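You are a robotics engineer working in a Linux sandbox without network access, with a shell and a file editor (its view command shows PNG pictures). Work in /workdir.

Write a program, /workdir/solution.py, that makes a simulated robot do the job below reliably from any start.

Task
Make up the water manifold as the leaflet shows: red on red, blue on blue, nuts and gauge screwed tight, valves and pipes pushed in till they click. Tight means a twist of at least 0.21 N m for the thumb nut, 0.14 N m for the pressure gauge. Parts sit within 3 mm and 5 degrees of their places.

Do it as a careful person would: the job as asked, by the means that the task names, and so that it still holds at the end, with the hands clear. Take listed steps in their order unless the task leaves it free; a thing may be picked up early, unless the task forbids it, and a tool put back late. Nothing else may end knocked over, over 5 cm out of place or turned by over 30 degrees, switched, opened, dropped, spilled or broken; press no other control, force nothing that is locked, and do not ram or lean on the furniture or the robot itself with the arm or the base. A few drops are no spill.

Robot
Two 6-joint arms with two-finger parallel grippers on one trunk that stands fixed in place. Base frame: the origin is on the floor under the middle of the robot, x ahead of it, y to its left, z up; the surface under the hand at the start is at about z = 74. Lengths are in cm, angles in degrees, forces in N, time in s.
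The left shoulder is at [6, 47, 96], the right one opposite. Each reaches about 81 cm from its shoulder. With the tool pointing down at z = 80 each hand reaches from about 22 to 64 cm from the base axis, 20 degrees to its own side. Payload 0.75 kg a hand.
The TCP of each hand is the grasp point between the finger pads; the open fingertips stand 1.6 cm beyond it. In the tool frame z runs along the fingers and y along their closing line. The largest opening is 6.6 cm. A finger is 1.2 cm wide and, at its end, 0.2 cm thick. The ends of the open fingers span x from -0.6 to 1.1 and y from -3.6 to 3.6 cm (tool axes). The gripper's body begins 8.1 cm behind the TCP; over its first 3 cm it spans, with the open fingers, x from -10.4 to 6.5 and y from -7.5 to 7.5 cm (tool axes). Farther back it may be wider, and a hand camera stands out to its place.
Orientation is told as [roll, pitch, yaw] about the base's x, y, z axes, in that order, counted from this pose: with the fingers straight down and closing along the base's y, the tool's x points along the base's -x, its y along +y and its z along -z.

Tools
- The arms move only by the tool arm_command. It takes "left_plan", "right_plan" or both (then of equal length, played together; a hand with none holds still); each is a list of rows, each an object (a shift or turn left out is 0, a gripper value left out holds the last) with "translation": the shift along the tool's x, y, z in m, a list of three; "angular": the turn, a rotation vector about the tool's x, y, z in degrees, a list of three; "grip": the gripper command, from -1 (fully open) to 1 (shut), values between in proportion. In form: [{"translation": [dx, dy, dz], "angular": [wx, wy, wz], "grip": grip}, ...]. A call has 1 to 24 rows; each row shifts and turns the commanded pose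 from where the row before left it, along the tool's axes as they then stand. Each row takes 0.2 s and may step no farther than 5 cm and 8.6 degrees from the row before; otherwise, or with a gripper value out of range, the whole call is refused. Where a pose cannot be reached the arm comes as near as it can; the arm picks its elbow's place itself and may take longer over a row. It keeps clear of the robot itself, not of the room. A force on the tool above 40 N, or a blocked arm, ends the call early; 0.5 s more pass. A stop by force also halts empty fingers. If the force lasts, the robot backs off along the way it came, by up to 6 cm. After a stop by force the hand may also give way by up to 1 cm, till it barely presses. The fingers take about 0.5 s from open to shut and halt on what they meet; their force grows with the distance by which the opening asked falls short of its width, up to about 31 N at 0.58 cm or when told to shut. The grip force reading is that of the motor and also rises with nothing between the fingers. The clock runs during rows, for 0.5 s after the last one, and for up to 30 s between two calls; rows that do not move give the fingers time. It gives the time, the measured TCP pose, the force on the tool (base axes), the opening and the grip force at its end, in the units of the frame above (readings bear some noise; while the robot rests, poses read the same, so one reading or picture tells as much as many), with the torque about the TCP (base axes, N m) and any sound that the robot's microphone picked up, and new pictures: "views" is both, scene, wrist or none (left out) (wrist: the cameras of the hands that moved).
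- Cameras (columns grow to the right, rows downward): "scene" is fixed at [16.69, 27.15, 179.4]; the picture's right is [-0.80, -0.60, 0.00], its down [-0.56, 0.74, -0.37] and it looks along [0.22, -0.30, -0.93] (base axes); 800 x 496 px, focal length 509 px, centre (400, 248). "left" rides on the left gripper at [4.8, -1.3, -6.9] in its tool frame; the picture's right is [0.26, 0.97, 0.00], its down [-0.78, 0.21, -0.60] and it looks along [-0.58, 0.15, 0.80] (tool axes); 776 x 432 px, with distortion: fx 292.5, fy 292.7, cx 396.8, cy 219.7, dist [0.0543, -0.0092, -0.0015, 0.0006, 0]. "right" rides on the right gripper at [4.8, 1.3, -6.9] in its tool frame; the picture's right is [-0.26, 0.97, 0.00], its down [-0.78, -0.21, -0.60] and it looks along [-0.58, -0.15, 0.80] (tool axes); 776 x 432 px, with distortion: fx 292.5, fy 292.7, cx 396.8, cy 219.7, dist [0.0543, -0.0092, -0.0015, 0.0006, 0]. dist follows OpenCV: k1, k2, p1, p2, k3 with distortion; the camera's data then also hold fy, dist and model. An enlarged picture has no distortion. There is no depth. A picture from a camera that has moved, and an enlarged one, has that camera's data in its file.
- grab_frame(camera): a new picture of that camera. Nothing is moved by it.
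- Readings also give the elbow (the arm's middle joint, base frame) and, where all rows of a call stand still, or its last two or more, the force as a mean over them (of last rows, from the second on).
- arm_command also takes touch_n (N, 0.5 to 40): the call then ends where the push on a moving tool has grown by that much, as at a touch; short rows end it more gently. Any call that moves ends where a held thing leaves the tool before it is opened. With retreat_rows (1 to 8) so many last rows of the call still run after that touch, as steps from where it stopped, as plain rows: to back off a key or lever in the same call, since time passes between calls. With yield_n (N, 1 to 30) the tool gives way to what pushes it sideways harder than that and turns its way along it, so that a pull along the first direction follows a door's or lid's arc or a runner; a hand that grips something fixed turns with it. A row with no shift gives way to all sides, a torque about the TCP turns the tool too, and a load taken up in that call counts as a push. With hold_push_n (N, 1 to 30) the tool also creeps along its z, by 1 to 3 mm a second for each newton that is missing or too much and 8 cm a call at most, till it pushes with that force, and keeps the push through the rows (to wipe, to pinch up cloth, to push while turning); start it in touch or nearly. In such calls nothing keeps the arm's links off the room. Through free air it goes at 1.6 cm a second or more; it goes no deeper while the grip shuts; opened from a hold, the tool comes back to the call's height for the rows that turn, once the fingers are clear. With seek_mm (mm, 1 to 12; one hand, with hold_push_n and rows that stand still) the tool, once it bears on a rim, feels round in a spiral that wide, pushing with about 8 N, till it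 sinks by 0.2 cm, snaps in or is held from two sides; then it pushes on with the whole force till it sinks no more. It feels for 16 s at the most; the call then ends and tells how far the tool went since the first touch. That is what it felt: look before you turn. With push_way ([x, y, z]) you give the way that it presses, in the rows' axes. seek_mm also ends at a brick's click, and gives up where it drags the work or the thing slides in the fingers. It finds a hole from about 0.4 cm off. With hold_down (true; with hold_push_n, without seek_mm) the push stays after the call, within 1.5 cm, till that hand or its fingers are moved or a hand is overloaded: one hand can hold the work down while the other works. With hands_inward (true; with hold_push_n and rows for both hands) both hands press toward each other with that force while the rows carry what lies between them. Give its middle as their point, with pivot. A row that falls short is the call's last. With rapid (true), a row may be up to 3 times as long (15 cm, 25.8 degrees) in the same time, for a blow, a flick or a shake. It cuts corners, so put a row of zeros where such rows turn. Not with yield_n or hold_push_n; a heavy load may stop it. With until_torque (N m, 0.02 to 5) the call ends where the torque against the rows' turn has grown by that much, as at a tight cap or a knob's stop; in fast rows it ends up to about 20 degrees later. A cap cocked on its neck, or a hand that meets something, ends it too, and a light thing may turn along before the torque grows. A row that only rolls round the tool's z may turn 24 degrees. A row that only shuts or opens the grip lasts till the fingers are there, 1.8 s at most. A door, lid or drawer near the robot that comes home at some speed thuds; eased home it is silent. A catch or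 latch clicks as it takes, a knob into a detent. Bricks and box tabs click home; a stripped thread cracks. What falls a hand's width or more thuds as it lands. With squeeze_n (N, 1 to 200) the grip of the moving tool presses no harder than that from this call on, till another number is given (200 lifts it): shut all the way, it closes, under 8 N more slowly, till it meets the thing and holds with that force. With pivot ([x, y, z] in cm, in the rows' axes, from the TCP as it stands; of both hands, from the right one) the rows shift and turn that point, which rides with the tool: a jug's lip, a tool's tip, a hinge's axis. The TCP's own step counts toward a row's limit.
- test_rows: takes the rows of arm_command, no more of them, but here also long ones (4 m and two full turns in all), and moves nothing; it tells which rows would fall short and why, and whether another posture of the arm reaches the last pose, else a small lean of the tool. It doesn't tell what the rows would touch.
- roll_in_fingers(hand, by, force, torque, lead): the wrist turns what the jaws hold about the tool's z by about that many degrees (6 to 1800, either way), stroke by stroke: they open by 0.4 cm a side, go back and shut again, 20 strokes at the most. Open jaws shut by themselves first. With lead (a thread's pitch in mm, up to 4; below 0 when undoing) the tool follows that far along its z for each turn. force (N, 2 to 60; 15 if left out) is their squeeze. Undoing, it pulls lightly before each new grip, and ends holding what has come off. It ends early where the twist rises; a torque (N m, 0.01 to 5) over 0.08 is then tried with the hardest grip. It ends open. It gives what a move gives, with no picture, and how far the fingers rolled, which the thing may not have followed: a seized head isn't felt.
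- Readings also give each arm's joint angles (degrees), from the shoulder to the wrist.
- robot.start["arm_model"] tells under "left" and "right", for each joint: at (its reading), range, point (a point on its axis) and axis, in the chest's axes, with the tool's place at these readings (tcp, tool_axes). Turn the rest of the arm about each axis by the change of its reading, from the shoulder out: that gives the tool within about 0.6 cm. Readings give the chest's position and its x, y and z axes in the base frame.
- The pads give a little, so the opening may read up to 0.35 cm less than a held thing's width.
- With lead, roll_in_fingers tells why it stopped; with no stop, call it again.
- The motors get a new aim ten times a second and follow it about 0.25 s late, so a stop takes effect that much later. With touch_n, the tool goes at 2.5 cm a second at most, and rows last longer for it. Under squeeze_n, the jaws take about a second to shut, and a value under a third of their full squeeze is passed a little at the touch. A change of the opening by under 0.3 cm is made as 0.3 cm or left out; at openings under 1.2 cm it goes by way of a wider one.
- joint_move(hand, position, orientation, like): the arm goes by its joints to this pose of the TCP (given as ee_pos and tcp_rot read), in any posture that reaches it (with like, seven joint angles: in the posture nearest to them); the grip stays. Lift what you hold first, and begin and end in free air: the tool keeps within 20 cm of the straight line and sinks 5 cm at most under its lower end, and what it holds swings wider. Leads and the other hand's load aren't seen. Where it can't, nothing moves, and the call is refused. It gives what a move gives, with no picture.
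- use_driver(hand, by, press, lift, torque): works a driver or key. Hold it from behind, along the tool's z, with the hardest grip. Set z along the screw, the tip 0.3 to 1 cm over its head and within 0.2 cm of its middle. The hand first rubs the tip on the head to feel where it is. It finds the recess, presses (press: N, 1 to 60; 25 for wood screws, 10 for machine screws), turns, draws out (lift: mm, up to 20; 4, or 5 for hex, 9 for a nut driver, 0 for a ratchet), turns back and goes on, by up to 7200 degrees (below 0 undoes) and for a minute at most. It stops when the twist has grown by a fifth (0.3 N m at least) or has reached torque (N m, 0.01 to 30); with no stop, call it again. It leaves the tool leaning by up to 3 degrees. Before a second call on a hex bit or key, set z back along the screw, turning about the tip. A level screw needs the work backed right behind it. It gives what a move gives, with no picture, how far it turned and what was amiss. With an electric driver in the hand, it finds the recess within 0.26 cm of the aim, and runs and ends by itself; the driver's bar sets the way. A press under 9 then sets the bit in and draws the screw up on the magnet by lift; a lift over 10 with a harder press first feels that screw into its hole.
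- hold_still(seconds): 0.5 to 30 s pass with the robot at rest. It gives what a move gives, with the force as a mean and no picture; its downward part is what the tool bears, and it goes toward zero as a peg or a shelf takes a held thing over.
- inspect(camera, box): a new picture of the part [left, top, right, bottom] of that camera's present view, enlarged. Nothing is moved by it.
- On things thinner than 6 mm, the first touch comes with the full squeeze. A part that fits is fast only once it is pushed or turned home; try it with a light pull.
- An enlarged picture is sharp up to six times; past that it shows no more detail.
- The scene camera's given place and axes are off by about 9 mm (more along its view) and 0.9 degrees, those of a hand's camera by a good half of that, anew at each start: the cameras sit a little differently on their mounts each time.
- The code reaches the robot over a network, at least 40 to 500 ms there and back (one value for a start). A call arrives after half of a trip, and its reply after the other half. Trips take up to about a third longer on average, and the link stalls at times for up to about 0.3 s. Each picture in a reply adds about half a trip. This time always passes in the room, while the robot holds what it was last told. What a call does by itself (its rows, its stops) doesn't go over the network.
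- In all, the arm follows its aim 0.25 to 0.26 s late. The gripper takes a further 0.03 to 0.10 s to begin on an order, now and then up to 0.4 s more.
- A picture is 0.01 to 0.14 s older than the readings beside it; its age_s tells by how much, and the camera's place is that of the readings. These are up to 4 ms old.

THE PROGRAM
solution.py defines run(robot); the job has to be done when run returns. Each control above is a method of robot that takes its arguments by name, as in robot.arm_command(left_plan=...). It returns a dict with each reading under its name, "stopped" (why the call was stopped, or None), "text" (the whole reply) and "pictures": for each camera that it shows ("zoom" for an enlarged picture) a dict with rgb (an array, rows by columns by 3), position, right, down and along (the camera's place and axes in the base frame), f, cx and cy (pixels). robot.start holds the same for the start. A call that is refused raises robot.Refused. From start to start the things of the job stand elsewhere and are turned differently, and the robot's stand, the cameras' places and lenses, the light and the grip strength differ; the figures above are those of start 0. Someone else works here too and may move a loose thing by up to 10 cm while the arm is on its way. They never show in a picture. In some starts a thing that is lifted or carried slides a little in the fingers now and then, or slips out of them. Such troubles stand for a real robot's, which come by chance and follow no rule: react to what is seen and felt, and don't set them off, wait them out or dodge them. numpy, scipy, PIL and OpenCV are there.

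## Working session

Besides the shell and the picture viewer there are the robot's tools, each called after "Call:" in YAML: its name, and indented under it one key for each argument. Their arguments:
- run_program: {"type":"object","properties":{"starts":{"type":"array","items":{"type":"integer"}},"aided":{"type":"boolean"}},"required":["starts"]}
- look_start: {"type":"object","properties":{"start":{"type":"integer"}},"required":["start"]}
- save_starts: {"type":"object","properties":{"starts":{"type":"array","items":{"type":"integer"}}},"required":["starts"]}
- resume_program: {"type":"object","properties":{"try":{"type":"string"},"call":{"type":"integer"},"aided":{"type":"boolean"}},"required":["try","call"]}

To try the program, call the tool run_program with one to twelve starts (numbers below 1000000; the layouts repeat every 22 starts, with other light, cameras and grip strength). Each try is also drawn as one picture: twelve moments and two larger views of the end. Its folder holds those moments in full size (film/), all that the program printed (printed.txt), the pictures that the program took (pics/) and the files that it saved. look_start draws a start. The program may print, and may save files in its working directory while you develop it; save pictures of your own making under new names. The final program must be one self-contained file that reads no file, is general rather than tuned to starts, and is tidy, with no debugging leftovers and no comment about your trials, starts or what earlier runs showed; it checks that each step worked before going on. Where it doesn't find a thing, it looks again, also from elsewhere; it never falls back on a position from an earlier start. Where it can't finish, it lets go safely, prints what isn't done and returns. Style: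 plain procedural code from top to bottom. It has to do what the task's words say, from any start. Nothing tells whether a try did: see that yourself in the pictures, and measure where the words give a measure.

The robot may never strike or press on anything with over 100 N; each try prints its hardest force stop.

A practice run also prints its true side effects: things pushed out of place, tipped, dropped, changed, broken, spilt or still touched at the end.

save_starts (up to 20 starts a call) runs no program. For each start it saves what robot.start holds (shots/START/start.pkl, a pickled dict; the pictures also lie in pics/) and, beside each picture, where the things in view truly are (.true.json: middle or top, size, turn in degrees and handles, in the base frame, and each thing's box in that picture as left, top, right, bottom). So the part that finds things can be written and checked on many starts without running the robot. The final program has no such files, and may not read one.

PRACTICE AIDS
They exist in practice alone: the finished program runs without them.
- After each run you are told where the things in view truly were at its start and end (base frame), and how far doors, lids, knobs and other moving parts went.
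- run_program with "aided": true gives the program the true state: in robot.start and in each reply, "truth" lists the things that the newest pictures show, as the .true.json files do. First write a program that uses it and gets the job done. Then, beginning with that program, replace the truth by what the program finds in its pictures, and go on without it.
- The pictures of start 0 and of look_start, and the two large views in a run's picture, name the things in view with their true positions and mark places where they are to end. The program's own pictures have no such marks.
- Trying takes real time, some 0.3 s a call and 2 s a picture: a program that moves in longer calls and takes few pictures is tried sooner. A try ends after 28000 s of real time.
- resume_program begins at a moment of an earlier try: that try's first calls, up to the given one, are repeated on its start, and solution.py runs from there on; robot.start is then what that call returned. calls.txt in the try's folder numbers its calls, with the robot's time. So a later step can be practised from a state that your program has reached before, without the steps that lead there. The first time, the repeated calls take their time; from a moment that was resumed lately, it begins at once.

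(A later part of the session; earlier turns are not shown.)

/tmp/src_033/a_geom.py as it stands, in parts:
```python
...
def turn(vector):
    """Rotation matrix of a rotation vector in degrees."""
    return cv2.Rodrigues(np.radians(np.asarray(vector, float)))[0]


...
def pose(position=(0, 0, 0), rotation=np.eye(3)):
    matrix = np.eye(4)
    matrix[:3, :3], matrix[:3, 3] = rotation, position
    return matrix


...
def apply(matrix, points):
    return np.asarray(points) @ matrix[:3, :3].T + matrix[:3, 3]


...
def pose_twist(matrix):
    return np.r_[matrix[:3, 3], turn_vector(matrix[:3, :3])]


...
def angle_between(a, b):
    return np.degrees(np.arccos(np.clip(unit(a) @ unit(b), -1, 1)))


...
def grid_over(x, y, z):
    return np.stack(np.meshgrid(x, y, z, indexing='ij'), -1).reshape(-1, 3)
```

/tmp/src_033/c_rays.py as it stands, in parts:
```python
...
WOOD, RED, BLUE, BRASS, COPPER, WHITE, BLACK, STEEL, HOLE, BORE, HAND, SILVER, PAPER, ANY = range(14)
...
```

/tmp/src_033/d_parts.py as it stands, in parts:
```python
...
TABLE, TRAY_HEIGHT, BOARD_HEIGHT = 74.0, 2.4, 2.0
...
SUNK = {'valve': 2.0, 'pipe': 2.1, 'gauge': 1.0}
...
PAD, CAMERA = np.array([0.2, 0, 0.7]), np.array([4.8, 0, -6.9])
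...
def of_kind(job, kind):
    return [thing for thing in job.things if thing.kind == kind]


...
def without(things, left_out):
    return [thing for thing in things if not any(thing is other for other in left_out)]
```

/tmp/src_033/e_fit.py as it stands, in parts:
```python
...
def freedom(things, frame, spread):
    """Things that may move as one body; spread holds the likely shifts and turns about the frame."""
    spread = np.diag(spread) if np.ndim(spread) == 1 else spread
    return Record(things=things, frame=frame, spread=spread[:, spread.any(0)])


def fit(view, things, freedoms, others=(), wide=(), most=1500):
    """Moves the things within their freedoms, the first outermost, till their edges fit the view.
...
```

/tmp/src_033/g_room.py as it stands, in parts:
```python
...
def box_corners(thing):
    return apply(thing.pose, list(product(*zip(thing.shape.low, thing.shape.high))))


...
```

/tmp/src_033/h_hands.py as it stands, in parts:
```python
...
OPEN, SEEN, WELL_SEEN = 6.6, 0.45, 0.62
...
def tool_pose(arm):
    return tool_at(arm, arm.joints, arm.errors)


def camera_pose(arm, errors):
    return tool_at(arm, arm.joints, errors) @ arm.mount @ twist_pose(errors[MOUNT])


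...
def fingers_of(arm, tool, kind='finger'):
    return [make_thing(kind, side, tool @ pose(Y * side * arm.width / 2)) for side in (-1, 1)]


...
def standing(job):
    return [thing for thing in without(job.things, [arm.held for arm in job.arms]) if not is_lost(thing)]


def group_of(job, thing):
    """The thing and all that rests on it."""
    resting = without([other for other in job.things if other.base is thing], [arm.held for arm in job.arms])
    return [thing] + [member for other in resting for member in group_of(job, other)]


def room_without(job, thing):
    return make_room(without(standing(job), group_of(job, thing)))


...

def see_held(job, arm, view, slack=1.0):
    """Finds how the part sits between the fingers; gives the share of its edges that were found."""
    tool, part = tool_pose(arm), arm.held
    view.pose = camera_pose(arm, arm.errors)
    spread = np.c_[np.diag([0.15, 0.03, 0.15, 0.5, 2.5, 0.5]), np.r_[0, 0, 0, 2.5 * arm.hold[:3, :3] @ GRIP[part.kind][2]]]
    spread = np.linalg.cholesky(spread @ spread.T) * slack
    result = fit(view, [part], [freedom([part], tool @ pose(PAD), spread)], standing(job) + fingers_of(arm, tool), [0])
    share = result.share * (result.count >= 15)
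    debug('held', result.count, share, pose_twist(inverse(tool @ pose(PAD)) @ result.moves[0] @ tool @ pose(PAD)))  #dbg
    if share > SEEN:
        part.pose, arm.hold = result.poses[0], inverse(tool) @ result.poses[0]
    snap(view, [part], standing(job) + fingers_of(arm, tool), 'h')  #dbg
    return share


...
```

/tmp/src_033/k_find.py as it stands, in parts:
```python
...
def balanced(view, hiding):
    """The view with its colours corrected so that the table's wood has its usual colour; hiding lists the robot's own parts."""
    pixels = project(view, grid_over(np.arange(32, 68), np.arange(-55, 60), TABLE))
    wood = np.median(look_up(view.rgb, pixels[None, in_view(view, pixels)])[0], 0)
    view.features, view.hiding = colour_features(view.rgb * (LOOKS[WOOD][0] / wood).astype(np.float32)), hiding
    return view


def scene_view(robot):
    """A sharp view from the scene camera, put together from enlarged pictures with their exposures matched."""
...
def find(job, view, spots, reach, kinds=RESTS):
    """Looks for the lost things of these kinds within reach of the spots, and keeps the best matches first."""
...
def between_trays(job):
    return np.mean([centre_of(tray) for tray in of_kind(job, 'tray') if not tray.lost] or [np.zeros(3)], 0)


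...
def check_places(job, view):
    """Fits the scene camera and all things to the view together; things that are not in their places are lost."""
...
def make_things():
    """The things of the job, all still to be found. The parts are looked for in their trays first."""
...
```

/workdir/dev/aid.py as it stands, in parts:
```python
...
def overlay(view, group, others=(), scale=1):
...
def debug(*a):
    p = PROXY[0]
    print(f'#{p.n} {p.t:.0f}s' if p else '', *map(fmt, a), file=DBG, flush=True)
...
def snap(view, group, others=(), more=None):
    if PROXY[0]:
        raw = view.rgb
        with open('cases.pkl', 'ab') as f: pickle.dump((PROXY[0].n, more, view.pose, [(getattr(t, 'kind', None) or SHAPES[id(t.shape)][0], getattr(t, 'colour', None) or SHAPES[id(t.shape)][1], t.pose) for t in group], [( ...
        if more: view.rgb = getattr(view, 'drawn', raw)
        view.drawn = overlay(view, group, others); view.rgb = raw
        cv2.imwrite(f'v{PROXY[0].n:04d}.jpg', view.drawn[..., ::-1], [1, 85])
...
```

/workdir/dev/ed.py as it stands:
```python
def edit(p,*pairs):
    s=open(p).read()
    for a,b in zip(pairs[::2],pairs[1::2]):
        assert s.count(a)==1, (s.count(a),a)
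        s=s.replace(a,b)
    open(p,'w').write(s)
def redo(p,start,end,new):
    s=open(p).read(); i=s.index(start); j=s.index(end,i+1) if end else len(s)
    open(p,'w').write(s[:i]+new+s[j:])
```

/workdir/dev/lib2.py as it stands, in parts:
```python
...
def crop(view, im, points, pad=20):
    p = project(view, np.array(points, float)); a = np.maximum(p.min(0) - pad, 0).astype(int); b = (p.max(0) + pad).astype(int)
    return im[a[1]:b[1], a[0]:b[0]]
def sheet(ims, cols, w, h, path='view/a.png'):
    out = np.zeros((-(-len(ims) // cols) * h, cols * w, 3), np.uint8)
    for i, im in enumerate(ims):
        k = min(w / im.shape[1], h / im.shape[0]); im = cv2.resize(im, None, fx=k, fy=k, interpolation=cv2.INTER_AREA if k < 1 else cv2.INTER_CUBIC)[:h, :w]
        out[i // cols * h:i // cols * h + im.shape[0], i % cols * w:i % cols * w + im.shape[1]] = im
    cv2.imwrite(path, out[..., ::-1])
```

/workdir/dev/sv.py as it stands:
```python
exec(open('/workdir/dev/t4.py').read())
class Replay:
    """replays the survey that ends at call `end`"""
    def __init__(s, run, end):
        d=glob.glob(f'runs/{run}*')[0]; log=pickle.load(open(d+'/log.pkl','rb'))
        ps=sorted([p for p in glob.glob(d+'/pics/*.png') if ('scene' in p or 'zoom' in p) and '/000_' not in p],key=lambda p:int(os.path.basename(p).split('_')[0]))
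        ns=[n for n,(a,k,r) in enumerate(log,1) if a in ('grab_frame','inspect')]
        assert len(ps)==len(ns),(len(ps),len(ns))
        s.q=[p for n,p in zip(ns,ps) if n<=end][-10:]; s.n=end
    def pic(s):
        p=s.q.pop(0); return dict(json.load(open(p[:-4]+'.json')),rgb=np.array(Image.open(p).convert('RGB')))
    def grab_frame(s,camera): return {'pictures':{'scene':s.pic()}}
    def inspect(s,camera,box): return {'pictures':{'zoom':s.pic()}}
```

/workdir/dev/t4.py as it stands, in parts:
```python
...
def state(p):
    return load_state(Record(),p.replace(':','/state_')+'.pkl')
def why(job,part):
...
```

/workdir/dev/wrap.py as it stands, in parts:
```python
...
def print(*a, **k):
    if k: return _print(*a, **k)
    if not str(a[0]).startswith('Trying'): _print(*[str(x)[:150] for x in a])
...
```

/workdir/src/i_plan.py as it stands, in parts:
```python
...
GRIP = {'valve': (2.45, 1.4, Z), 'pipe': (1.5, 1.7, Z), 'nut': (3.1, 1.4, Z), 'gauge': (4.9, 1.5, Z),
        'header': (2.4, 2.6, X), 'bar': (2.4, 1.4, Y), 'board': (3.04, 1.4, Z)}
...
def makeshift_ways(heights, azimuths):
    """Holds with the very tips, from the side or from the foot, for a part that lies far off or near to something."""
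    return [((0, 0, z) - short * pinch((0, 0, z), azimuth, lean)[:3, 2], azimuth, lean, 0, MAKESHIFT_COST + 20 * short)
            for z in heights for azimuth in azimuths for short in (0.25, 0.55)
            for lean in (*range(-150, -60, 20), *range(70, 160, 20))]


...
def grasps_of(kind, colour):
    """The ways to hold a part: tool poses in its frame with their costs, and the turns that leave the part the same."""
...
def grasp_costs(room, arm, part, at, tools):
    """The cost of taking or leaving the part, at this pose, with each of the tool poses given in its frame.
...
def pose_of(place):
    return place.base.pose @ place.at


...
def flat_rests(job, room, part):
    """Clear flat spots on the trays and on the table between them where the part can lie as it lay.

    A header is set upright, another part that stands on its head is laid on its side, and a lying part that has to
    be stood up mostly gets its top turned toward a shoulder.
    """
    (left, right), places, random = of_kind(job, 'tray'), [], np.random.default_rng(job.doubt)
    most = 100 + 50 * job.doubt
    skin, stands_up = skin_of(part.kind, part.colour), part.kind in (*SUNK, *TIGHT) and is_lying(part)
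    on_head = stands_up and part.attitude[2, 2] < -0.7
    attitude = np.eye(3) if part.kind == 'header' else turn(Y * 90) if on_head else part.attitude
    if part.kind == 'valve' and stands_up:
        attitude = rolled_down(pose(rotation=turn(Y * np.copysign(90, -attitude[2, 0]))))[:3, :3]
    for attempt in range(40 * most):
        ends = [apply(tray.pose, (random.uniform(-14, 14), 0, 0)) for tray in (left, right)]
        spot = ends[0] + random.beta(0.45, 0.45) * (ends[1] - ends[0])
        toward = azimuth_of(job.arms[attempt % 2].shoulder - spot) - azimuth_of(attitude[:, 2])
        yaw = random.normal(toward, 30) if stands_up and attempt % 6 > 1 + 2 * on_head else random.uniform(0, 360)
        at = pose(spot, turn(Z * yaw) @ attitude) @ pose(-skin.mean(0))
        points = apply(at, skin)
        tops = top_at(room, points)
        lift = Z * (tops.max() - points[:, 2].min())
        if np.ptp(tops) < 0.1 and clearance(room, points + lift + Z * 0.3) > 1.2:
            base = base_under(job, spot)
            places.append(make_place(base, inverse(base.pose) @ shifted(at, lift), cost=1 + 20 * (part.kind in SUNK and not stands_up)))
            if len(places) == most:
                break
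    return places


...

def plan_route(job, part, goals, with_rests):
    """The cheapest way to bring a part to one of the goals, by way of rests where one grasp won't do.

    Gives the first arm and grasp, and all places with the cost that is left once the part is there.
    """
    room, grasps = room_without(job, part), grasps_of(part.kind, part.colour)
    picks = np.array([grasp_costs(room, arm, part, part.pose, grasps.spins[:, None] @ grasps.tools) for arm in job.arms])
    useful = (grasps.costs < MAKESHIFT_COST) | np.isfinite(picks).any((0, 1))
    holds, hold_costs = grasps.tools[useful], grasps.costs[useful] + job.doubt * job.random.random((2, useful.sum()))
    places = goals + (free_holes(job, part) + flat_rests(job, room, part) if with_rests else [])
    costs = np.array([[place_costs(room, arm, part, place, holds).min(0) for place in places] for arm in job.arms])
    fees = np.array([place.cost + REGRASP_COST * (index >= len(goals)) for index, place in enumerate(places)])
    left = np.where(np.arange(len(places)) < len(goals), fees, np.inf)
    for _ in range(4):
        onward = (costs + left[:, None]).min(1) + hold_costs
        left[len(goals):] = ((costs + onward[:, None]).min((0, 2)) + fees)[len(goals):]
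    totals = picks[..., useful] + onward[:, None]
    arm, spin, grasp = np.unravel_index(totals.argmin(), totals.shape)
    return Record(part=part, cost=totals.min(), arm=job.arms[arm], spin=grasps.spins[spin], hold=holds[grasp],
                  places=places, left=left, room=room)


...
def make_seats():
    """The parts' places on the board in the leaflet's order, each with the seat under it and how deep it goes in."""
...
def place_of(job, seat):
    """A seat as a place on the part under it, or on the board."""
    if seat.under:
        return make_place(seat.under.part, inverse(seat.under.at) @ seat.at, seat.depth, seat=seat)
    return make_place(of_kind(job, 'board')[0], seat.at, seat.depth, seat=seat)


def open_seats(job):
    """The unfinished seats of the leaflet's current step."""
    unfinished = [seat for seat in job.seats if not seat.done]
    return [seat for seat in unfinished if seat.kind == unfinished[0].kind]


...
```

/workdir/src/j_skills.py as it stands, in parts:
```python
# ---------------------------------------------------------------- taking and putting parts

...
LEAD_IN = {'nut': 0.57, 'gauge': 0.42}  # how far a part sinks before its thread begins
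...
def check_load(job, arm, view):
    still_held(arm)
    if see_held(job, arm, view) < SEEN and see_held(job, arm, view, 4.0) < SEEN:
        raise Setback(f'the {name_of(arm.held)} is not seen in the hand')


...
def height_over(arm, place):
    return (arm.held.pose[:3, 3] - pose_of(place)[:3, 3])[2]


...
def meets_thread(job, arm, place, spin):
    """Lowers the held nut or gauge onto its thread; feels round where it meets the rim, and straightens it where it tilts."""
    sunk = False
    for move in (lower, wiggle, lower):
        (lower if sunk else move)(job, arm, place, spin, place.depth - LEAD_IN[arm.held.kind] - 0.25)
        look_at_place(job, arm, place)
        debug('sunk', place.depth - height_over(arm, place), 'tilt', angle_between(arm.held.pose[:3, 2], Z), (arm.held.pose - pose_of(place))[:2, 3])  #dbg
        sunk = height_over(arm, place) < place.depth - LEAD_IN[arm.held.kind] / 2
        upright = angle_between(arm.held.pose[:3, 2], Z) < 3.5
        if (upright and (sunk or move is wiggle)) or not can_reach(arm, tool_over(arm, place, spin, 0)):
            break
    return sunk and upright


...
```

```bash
cd /workdir && cat > /tmp/e.py <<'E'
import sys; sys.path.insert(0,'dev')
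from ed import *
redo('src/h_hands.py','def see_held','# ----------','''def see_held(job, arm, view):
    """Finds how the part sits between the fingers, near to where it sat or else farther off; tells whether it is seen."""
    def fit_within(slack):
        return fit(view, [part], [freedom([part], tool @ pose(PAD), slack * spread)], standing(job) + fingers_of(arm, tool), [0])

    tool, part = tool_pose(arm), arm.held
    view.pose = camera_pose(arm, arm.errors)
    spread = np.c_[np.diag([0.15, 0.03, 0.15, 0.5, 2.5, 0.5]), np.r_[0, 0, 0, 2.5 * arm.hold[:3, :3] @ GRIP[part.kind][2]]]
    spread = np.linalg.cholesky(spread @ spread.T)
    result = fit_within(1)
    if result.share < 0.86:
        wide = fit_within(4)
        debug('  wide', result.count, result.share, wide.count, wide.share)  #dbg
        if wide.share > result.share + 0.1 and wide.count > 0.7 * result.count * (result.share > SEEN):
            result = wide
    seen = result.count >= 15 and result.share > SEEN
    debug('held', result.count, result.share, pose_twist(inverse(tool @ pose(PAD)) @ result.moves[0] @ tool @ pose(PAD)))  #dbg
    if seen:
        part.pose, arm.hold = result.poses[0], inverse(tool) @ result.poses[0]
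    snap(view, [part], standing(job) + fingers_of(arm, tool), 'h')  #dbg
    return seen


''')
edit('src/j_skills.py',"    if see_held(job, arm, view) < SEEN and see_held(job, arm, view, 4.0) < SEEN:","    if not see_held(job, arm, view):",
'''        sunk = height_over(arm, place) < place.depth - LEAD_IN[arm.held.kind] / 2
''','''        offset = (arm.held.pose - pose_of(place))[:3, 3]
        sunk = offset[2] < place.depth - LEAD_IN[arm.held.kind] / 2 and norm(offset[:2]) < 0.3
''')
E
python3 /tmp/e.py; grep -n see_held src/*.py | cut -c1-100; cat dev/t4.py; ls runs/033_start66/state*
```

```text
src/h_hands.py:206:def see_held(job, arm, view):
src/j_skills.py:96:    if not see_held(job, arm, view):
exec(open('/workdir/dev/lib2.py').read())
if '-v' not in sys.argv: debug=lambda *a:None
say=lambda *a:print(*map(fmt,a))
def state(p):
    return load_state(Record(),p.replace(':','/state_')+'.pkl')
def why(job,part):
    room,g=room_without(job,part),grasps_of(part.kind,part.colour)
    holds=(g.spins[:,None]@g.tools).reshape(-1,4,4); tools=part.pose@holds
    print(name_of(part),part.pose[:3,3],'axis',part.pose[:3,2],'y',part.pose[:3,1])
    for arm in job.arms:
        j,left=true_joints(arm,tools); r=reach_costs(arm,tools); c=grasp_costs(room,arm,part,part.pose,holds)
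        gaps=arm_clearance(room,arm,tools,opening_for(part.kind,holds)); own=own_clearance(part,part.pose,holds)
        print(' ',arm.name,'dist %.1f'%norm((centre_of(part)-arm.shoulder)[:2]),'az %.0f'%azimuth_of(centre_of(part)-arm.shoulder),'axis az %.0f'%azimuth_of(part.pose[:3,2]),'n',len(holds),'reachable',np.isfinite(r).sum(),'clear',((gaps>.1)&(own>.03)).sum(),'both',np.isfinite(c).sum(), 'best left of clear',left[(gaps>.1)&(own>.03)].max(initial=-99).round(1))
        for i in np.argsort(c)[:4]:
            if np.isfinite(c[i]): print('    cost',c[i].round(1),'lean',angle_between(tools[i][:3,2],-Z).round(),'pad',apply(holds[i],PAD),'left',left[i].round(1))
runs/033_start66/state_111.pkl
runs/033_start66/state_115.pkl
runs/033_start66/state_139.pkl
runs/033_start66/state_143.pkl
runs/033_start66/state_165.pkl
runs/033_start66/state_170.pkl
runs/033_start66/state_195.pkl
runs/033_start66/state_201.pkl
runs/033_start66/state_227.pkl
runs/033_start66/state_293.pkl
runs/033_start66/state_319.pkl
runs/033_start66/state_32.pkl
runs/033_start66/state_338.pkl
runs/033_start66/state_348.pkl
runs/033_start66/state_358.pkl
runs/033_start66/state_368.pkl
runs/033_start66/state_378.pkl
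runs/033_start66/state_388.pkl
runs/033_start66/state_398.pkl
runs/033_start66/state_408.pkl
runs/033_start66/state_80.pkl
runs/033_start66/state_90.pkl
```

```bash
cd /workdir && cat > /tmp/t.py <<'E'
exec(open('/workdir/dev/t4.py').read())
job=state('033_start66:338'); nut=[n for n in of_kind(job,'nut') if not n.seat][0]; b=of_kind(job,'board')[0]
print(apply(inverse(b.pose),nut.pose[:3,3]))
why(job,nut)
g=grasps_of('nut',None); print([(round(angle_between(t[:3,2],-Z)),apply(t,PAD).round(2).tolist(),round(c)) for t,c in zip(g.tools,g.costs) if c>20])
# nut on head in the open
import copy
for xy,z in (((48,28),76.4),((40,0),0)):
    tray=[t for t in of_kind(job,'tray') if t.colour==RED][0]
    nut.pose=pose(apply(tray.pose,(6,-4,2.4+1.7)),turn(X*180)); nut.base=tray
    r=plan_route(job,nut,[place_of(job,open_seats(job)[0])],True); print(r.cost)
    break
E
python3 /tmp/t.py
```

```text
[-8.1  -0.1   3.55]
nut [32.28  7.65 77.55] axis [-0. -0. -1.] y [-0. -1.  0.]
  left dist 47.3 az -56 axis az -90 n 984 reachable 141 clear 0 both 0 best left of clear -99.0
  right dist 60.7 az 64 axis az -90 n 984 reachable 81 clear 0 both 0 best left of clear -99.0
[(150, [0.12, 0.0, 0.83], 30), (130, [0.19, 0.0, 0.89], 30), (110, [0.23, 0.0, 0.96], 30), (90, [0.25, 0.0, 1.05], 30), (70, [0.23, 0.0, 1.14], 30), (70, [-0.23, 0.0, 1.14], 30), (90, [-0.25, 0.0, 1.05], 30), (110, [-0.23, 0.0, 0.96], 30), (130, [-0.19, 0.0, 0.89], 30), (150, [-0.12, 0.0, 0.83], 30), (150, [0.27, 0.0, 0.57], 36), (130, [0.42, 0.0, 0.7], 36), (110, [0.52, 0.0, 0.86], 36), (90, [0.55, 0.0, 1.05], 36), (70, [0.52, 0.0, 1.24], 36), (70, [-0.52, 0.0, 1.24], 36), (90, [-0.55, 0.0, 1.05], 36), (110, [-0.52, 0.0, 0.86], 36), (130, [-0.42, 0.0, 0.7], 36), (150, [-0.28, 0.0, 0.57], 36), (90, [0.0, 0.4, 0.85], 50),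 (90, [0.0, -0.4, 0.85], 50)]
76.73938853650799
```

```bash
cd /workdir && cat > /tmp/e.py <<'E'
import sys; sys.path.insert(0,'dev')
from ed import *
edit('src/i_plan.py',"for lean in (*range(-150, -60, 20), *range(70, 160, 20))]","for lean in (*range(-150, -60, 20), *range(70, 160, 20), 180)]",
'''    A header is set upright, another part that stands on its head is laid on its side, and a lying part that has to
    be stood up mostly gets its top turned toward a shoulder.''','''    A header is set upright, another part that stands on its head is mostly laid on its side, and a lying part that
    has to be stood up mostly gets its top turned toward a shoulder.''',
"        at = pose(spot, turn(Z * yaw) @ attitude) @ pose(-skin.mean(0))","        stays = on_head and attempt % 7 == 0\n        at = pose(spot, turn(Z * yaw) @ (part.attitude if stays else attitude)) @ pose(-skin.mean(0))",
"cost=1 + 20 * (part.kind in SUNK and not stands_up)))","cost=1 + 20 * (part.kind in SUNK and (stays or not stands_up))))")
E
python3 /tmp/e.py; cat > /tmp/t.py <<'E'
exec(open('/workdir/dev/t4.py').read())
job=state('033_start66:338'); nut=[n for n in of_kind(job,'nut') if not n.seat][0]; b=of_kind(job,'board')[0]
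why(job,nut)
print(plan_route(job,nut,[place_of(job,open_seats(job)[0])],True).cost)
g=grasps_of('nut',None); room=room_without(job,nut)
for flip in (0,180):
  for y in (-2.4,-1.2,0):
    o=[]
    for x in np.arange(-10.5,11,1.5):
        at=b.pose@pose((x,y,2+1.7*(flip>0)),turn(X*flip))
        o.append(min(np.min(grasp_costs(room,a,nut,at,g.spins[:,None]@g.tools)+g.costs) for a in job.arms))
    print(flip,y,np.round(o))
E
python3 /tmp/t.py
```

```text
nut [32.28  7.65 77.55] axis [-0. -0. -1.] y [-0. -1.  0.]
  left dist 47.3 az -56 axis az -90 n 1032 reachable 187 clear 0 both 6 best left of clear -99.0
    cost 45.0 lean 0.0 pad [-0.   0.   0.8] left 10.7
    cost 45.0 lean 0.0 pad [-0.   0.   0.5] left 10.7
    cost 45.0 lean 0.0 pad [0.  0.  0.8] left 10.6
    cost 45.0 lean 0.0 pad [0.  0.  0.5] left 10.6
  right dist 60.7 az 64 axis az -90 n 1032 reachable 81 clear 0 both 0 best left of clear -99.0
inf
0 -2.4 [inf inf 46.  1.  2.  2.  2.  2.  2.  1.  2.  4. inf inf inf]
0 -1.2 [inf 47. 45.  1.  1.  1.  2.  1.  0.  0.  0.  4. 45. inf inf]
0 0 [46. 26. 25.  1.  0.  0.  0.  0.  0.  0.  0.  7. 45. 45. inf]
180 -2.4 [inf inf 85. 81. 81. 75. 81. 81. 81. 75. 81. 81. inf inf inf]
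180 -1.2 [inf inf inf 32. 31. 31. 32. 32. 32. 31. 32. 37. inf inf inf]
180 0 [81. 75. 75. 32. 30. 30. 30. 30. 30. 30. 30. 39. 81. 81. inf]
```

```bash
cd /workdir && cat > /tmp/e.py <<'E'
import sys; sys.path.insert(0,'dev')
from ed import *
edit('src/i_plan.py',"| np.isfinite(picks).any((0, 1))","| np.isfinite(picks).any((0, 1)) | is_on_head(part)",
"    on_head = stands_up and part.attitude[2, 2] < -0.7","    on_head = stands_up and is_on_head(part)",
"def plan_route(",'''def is_on_head(part):
    return part.attitude[2, 2] < -0.7


def plan_route(''')
E
python3 /tmp/e.py; sed -i '/^g=grasps_of/,$d' /tmp/t.py; python3 /tmp/t.py | tail -1; cat > /tmp/t.py <<'E'
import sys; sys.argv.append('-v')
exec(open('/workdir/dev/sv.py').read())
ims=[]
for run in ('033_start56','033_start49'):
    view=balanced(scene_view(Replay(run,12)),[])
    job=Record(things=make_things(),arms=[],seats=make_seats(),camera=None)
    conv=convincing; convincing=lambda j,v,t: t.gain>10
    find(job, view, grid_over(48, (-36, 0, 36), TABLE), 20, ('board', 'tray'))
    tray=of_kind(job,'tray')[1]; g=group_of(job,tray)
    ims.append(crop(view,overlay(view,g,without(standing(job),g)),np.r_[box_corners(tray),box_corners(tray)+Z*8],20))
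    find(job, view, grid_over(*between_trays(job)[:2] + (30, 0), TABLE), 14, ('leaflet',))
    check_places(job,view)
    ims.append(crop(view,overlay(view,g,without(standing(job),g)),np.r_[box_corners(tray),box_corners(tray)+Z*8],20))
sheet(ims,2,800,560)
E
python3 /tmp/t.py | cut -c1-100 | awk '{printf "%s | ", $0} /leaflet/{print ""}' | sed 's/ check//g'
```

```text
196.19455861847086
 trial board True None 252.71 225.00 0.48 [49.1   2.13 74.  ] [0. 0. 1.] |  trial red tray True None 111.67 194.44 0.50 [49.64 51.05 74.  ] [0. 0. 1.] |  trial blue tray True None 19.72 265.61 0.37 [ 47.12 -32.1   74.  ] [0. 0. 1.] |  trial leaflet True None 576.07 1444.32 0.50 [70.1   7.15 74.  ] [0. 0. 1.] | 
 board 338.19 224.43 1.00 |  leaflet 678.85 1458.72 0.94 | 
 red header 83.39 86.01 0.95 |  bar 13.48 40.10 0.77 |  nut 6.37 8.84 1.00 |  red valve 7.03 9.56 0.96 |  red pipe 6.64 5.92 1.00 |  red valve 7.66 10.52 0.93 |  red pipe 7.55 6.72 1.00 |  red valve -20.20 11.24 0.07 |  red pipe 8.43 7.44 0.99 |  blue header 96.20 116.03 0.84 |  bar 10.06 41.53 0.32 |  nut 7.16 9.56 1.00 |  blue valve 8.89 13.64 0.92 |  blue pipe 10.91 9.32 0.99 |  blue valve 8.15 14.17 0.93 |  blue pipe 11.23 9.88 0.99 |  blue valve 9.00 14.78 0.94 |  blue pipe 11.96 10.38 1.00 |  gauge -38.52 25.28 0.07 |  trial board True None 129.84 233.92 0.79 [49.86 -1.95 74.  ] [0. 0. 1.] |  trial red tray True None 159.18 265.49 0.41 [46.15 38.16 74.  ] [0. 0. 1.] |  trial blue tray True None 90.59 484.63 0.58 [ 46.   -44.04  74.  ] [0. 0. 1.] |  trial leaflet True None 806.00 2098.08 0.77 [68.65  3.37 74.  ] [0. 0. 1.] | 
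 board 140.79 234.91 0.98 |  leaflet 790.55 2098.08 0.54 | 
 red header 109.75 117.60 0.81 |  bar 14.81 40.47 0.58 |  nut 7.18 9.96 0.99 |  red valve 10.71 17.63 0.89 |  red pipe 11.58 12.18 1.00 |  red valve 10.44 19.41 0.86 |  red pipe 10.61 12.50 1.00 |  red valve -31.56 20.50 0.10 |  red pipe 10.88 12.76 1.00 |  blue header 89.02 210.79 0.56 |  bar -13.42 44.57 0.39 |  nut 1.00 13.40 0.97 |  blue valve 15.16 30.71 0.80 |  blue pipe 13.08 18.85 0.98 |  blue valve 14.31 31.90 0.85 |  blue pipe 12.62 21.64 0.96 |  blue valve 14.61 32.92 0.83 |  blue pipe 15.27 22.87 0.97 |  gauge -33.34 35.80 0.13 | 
```

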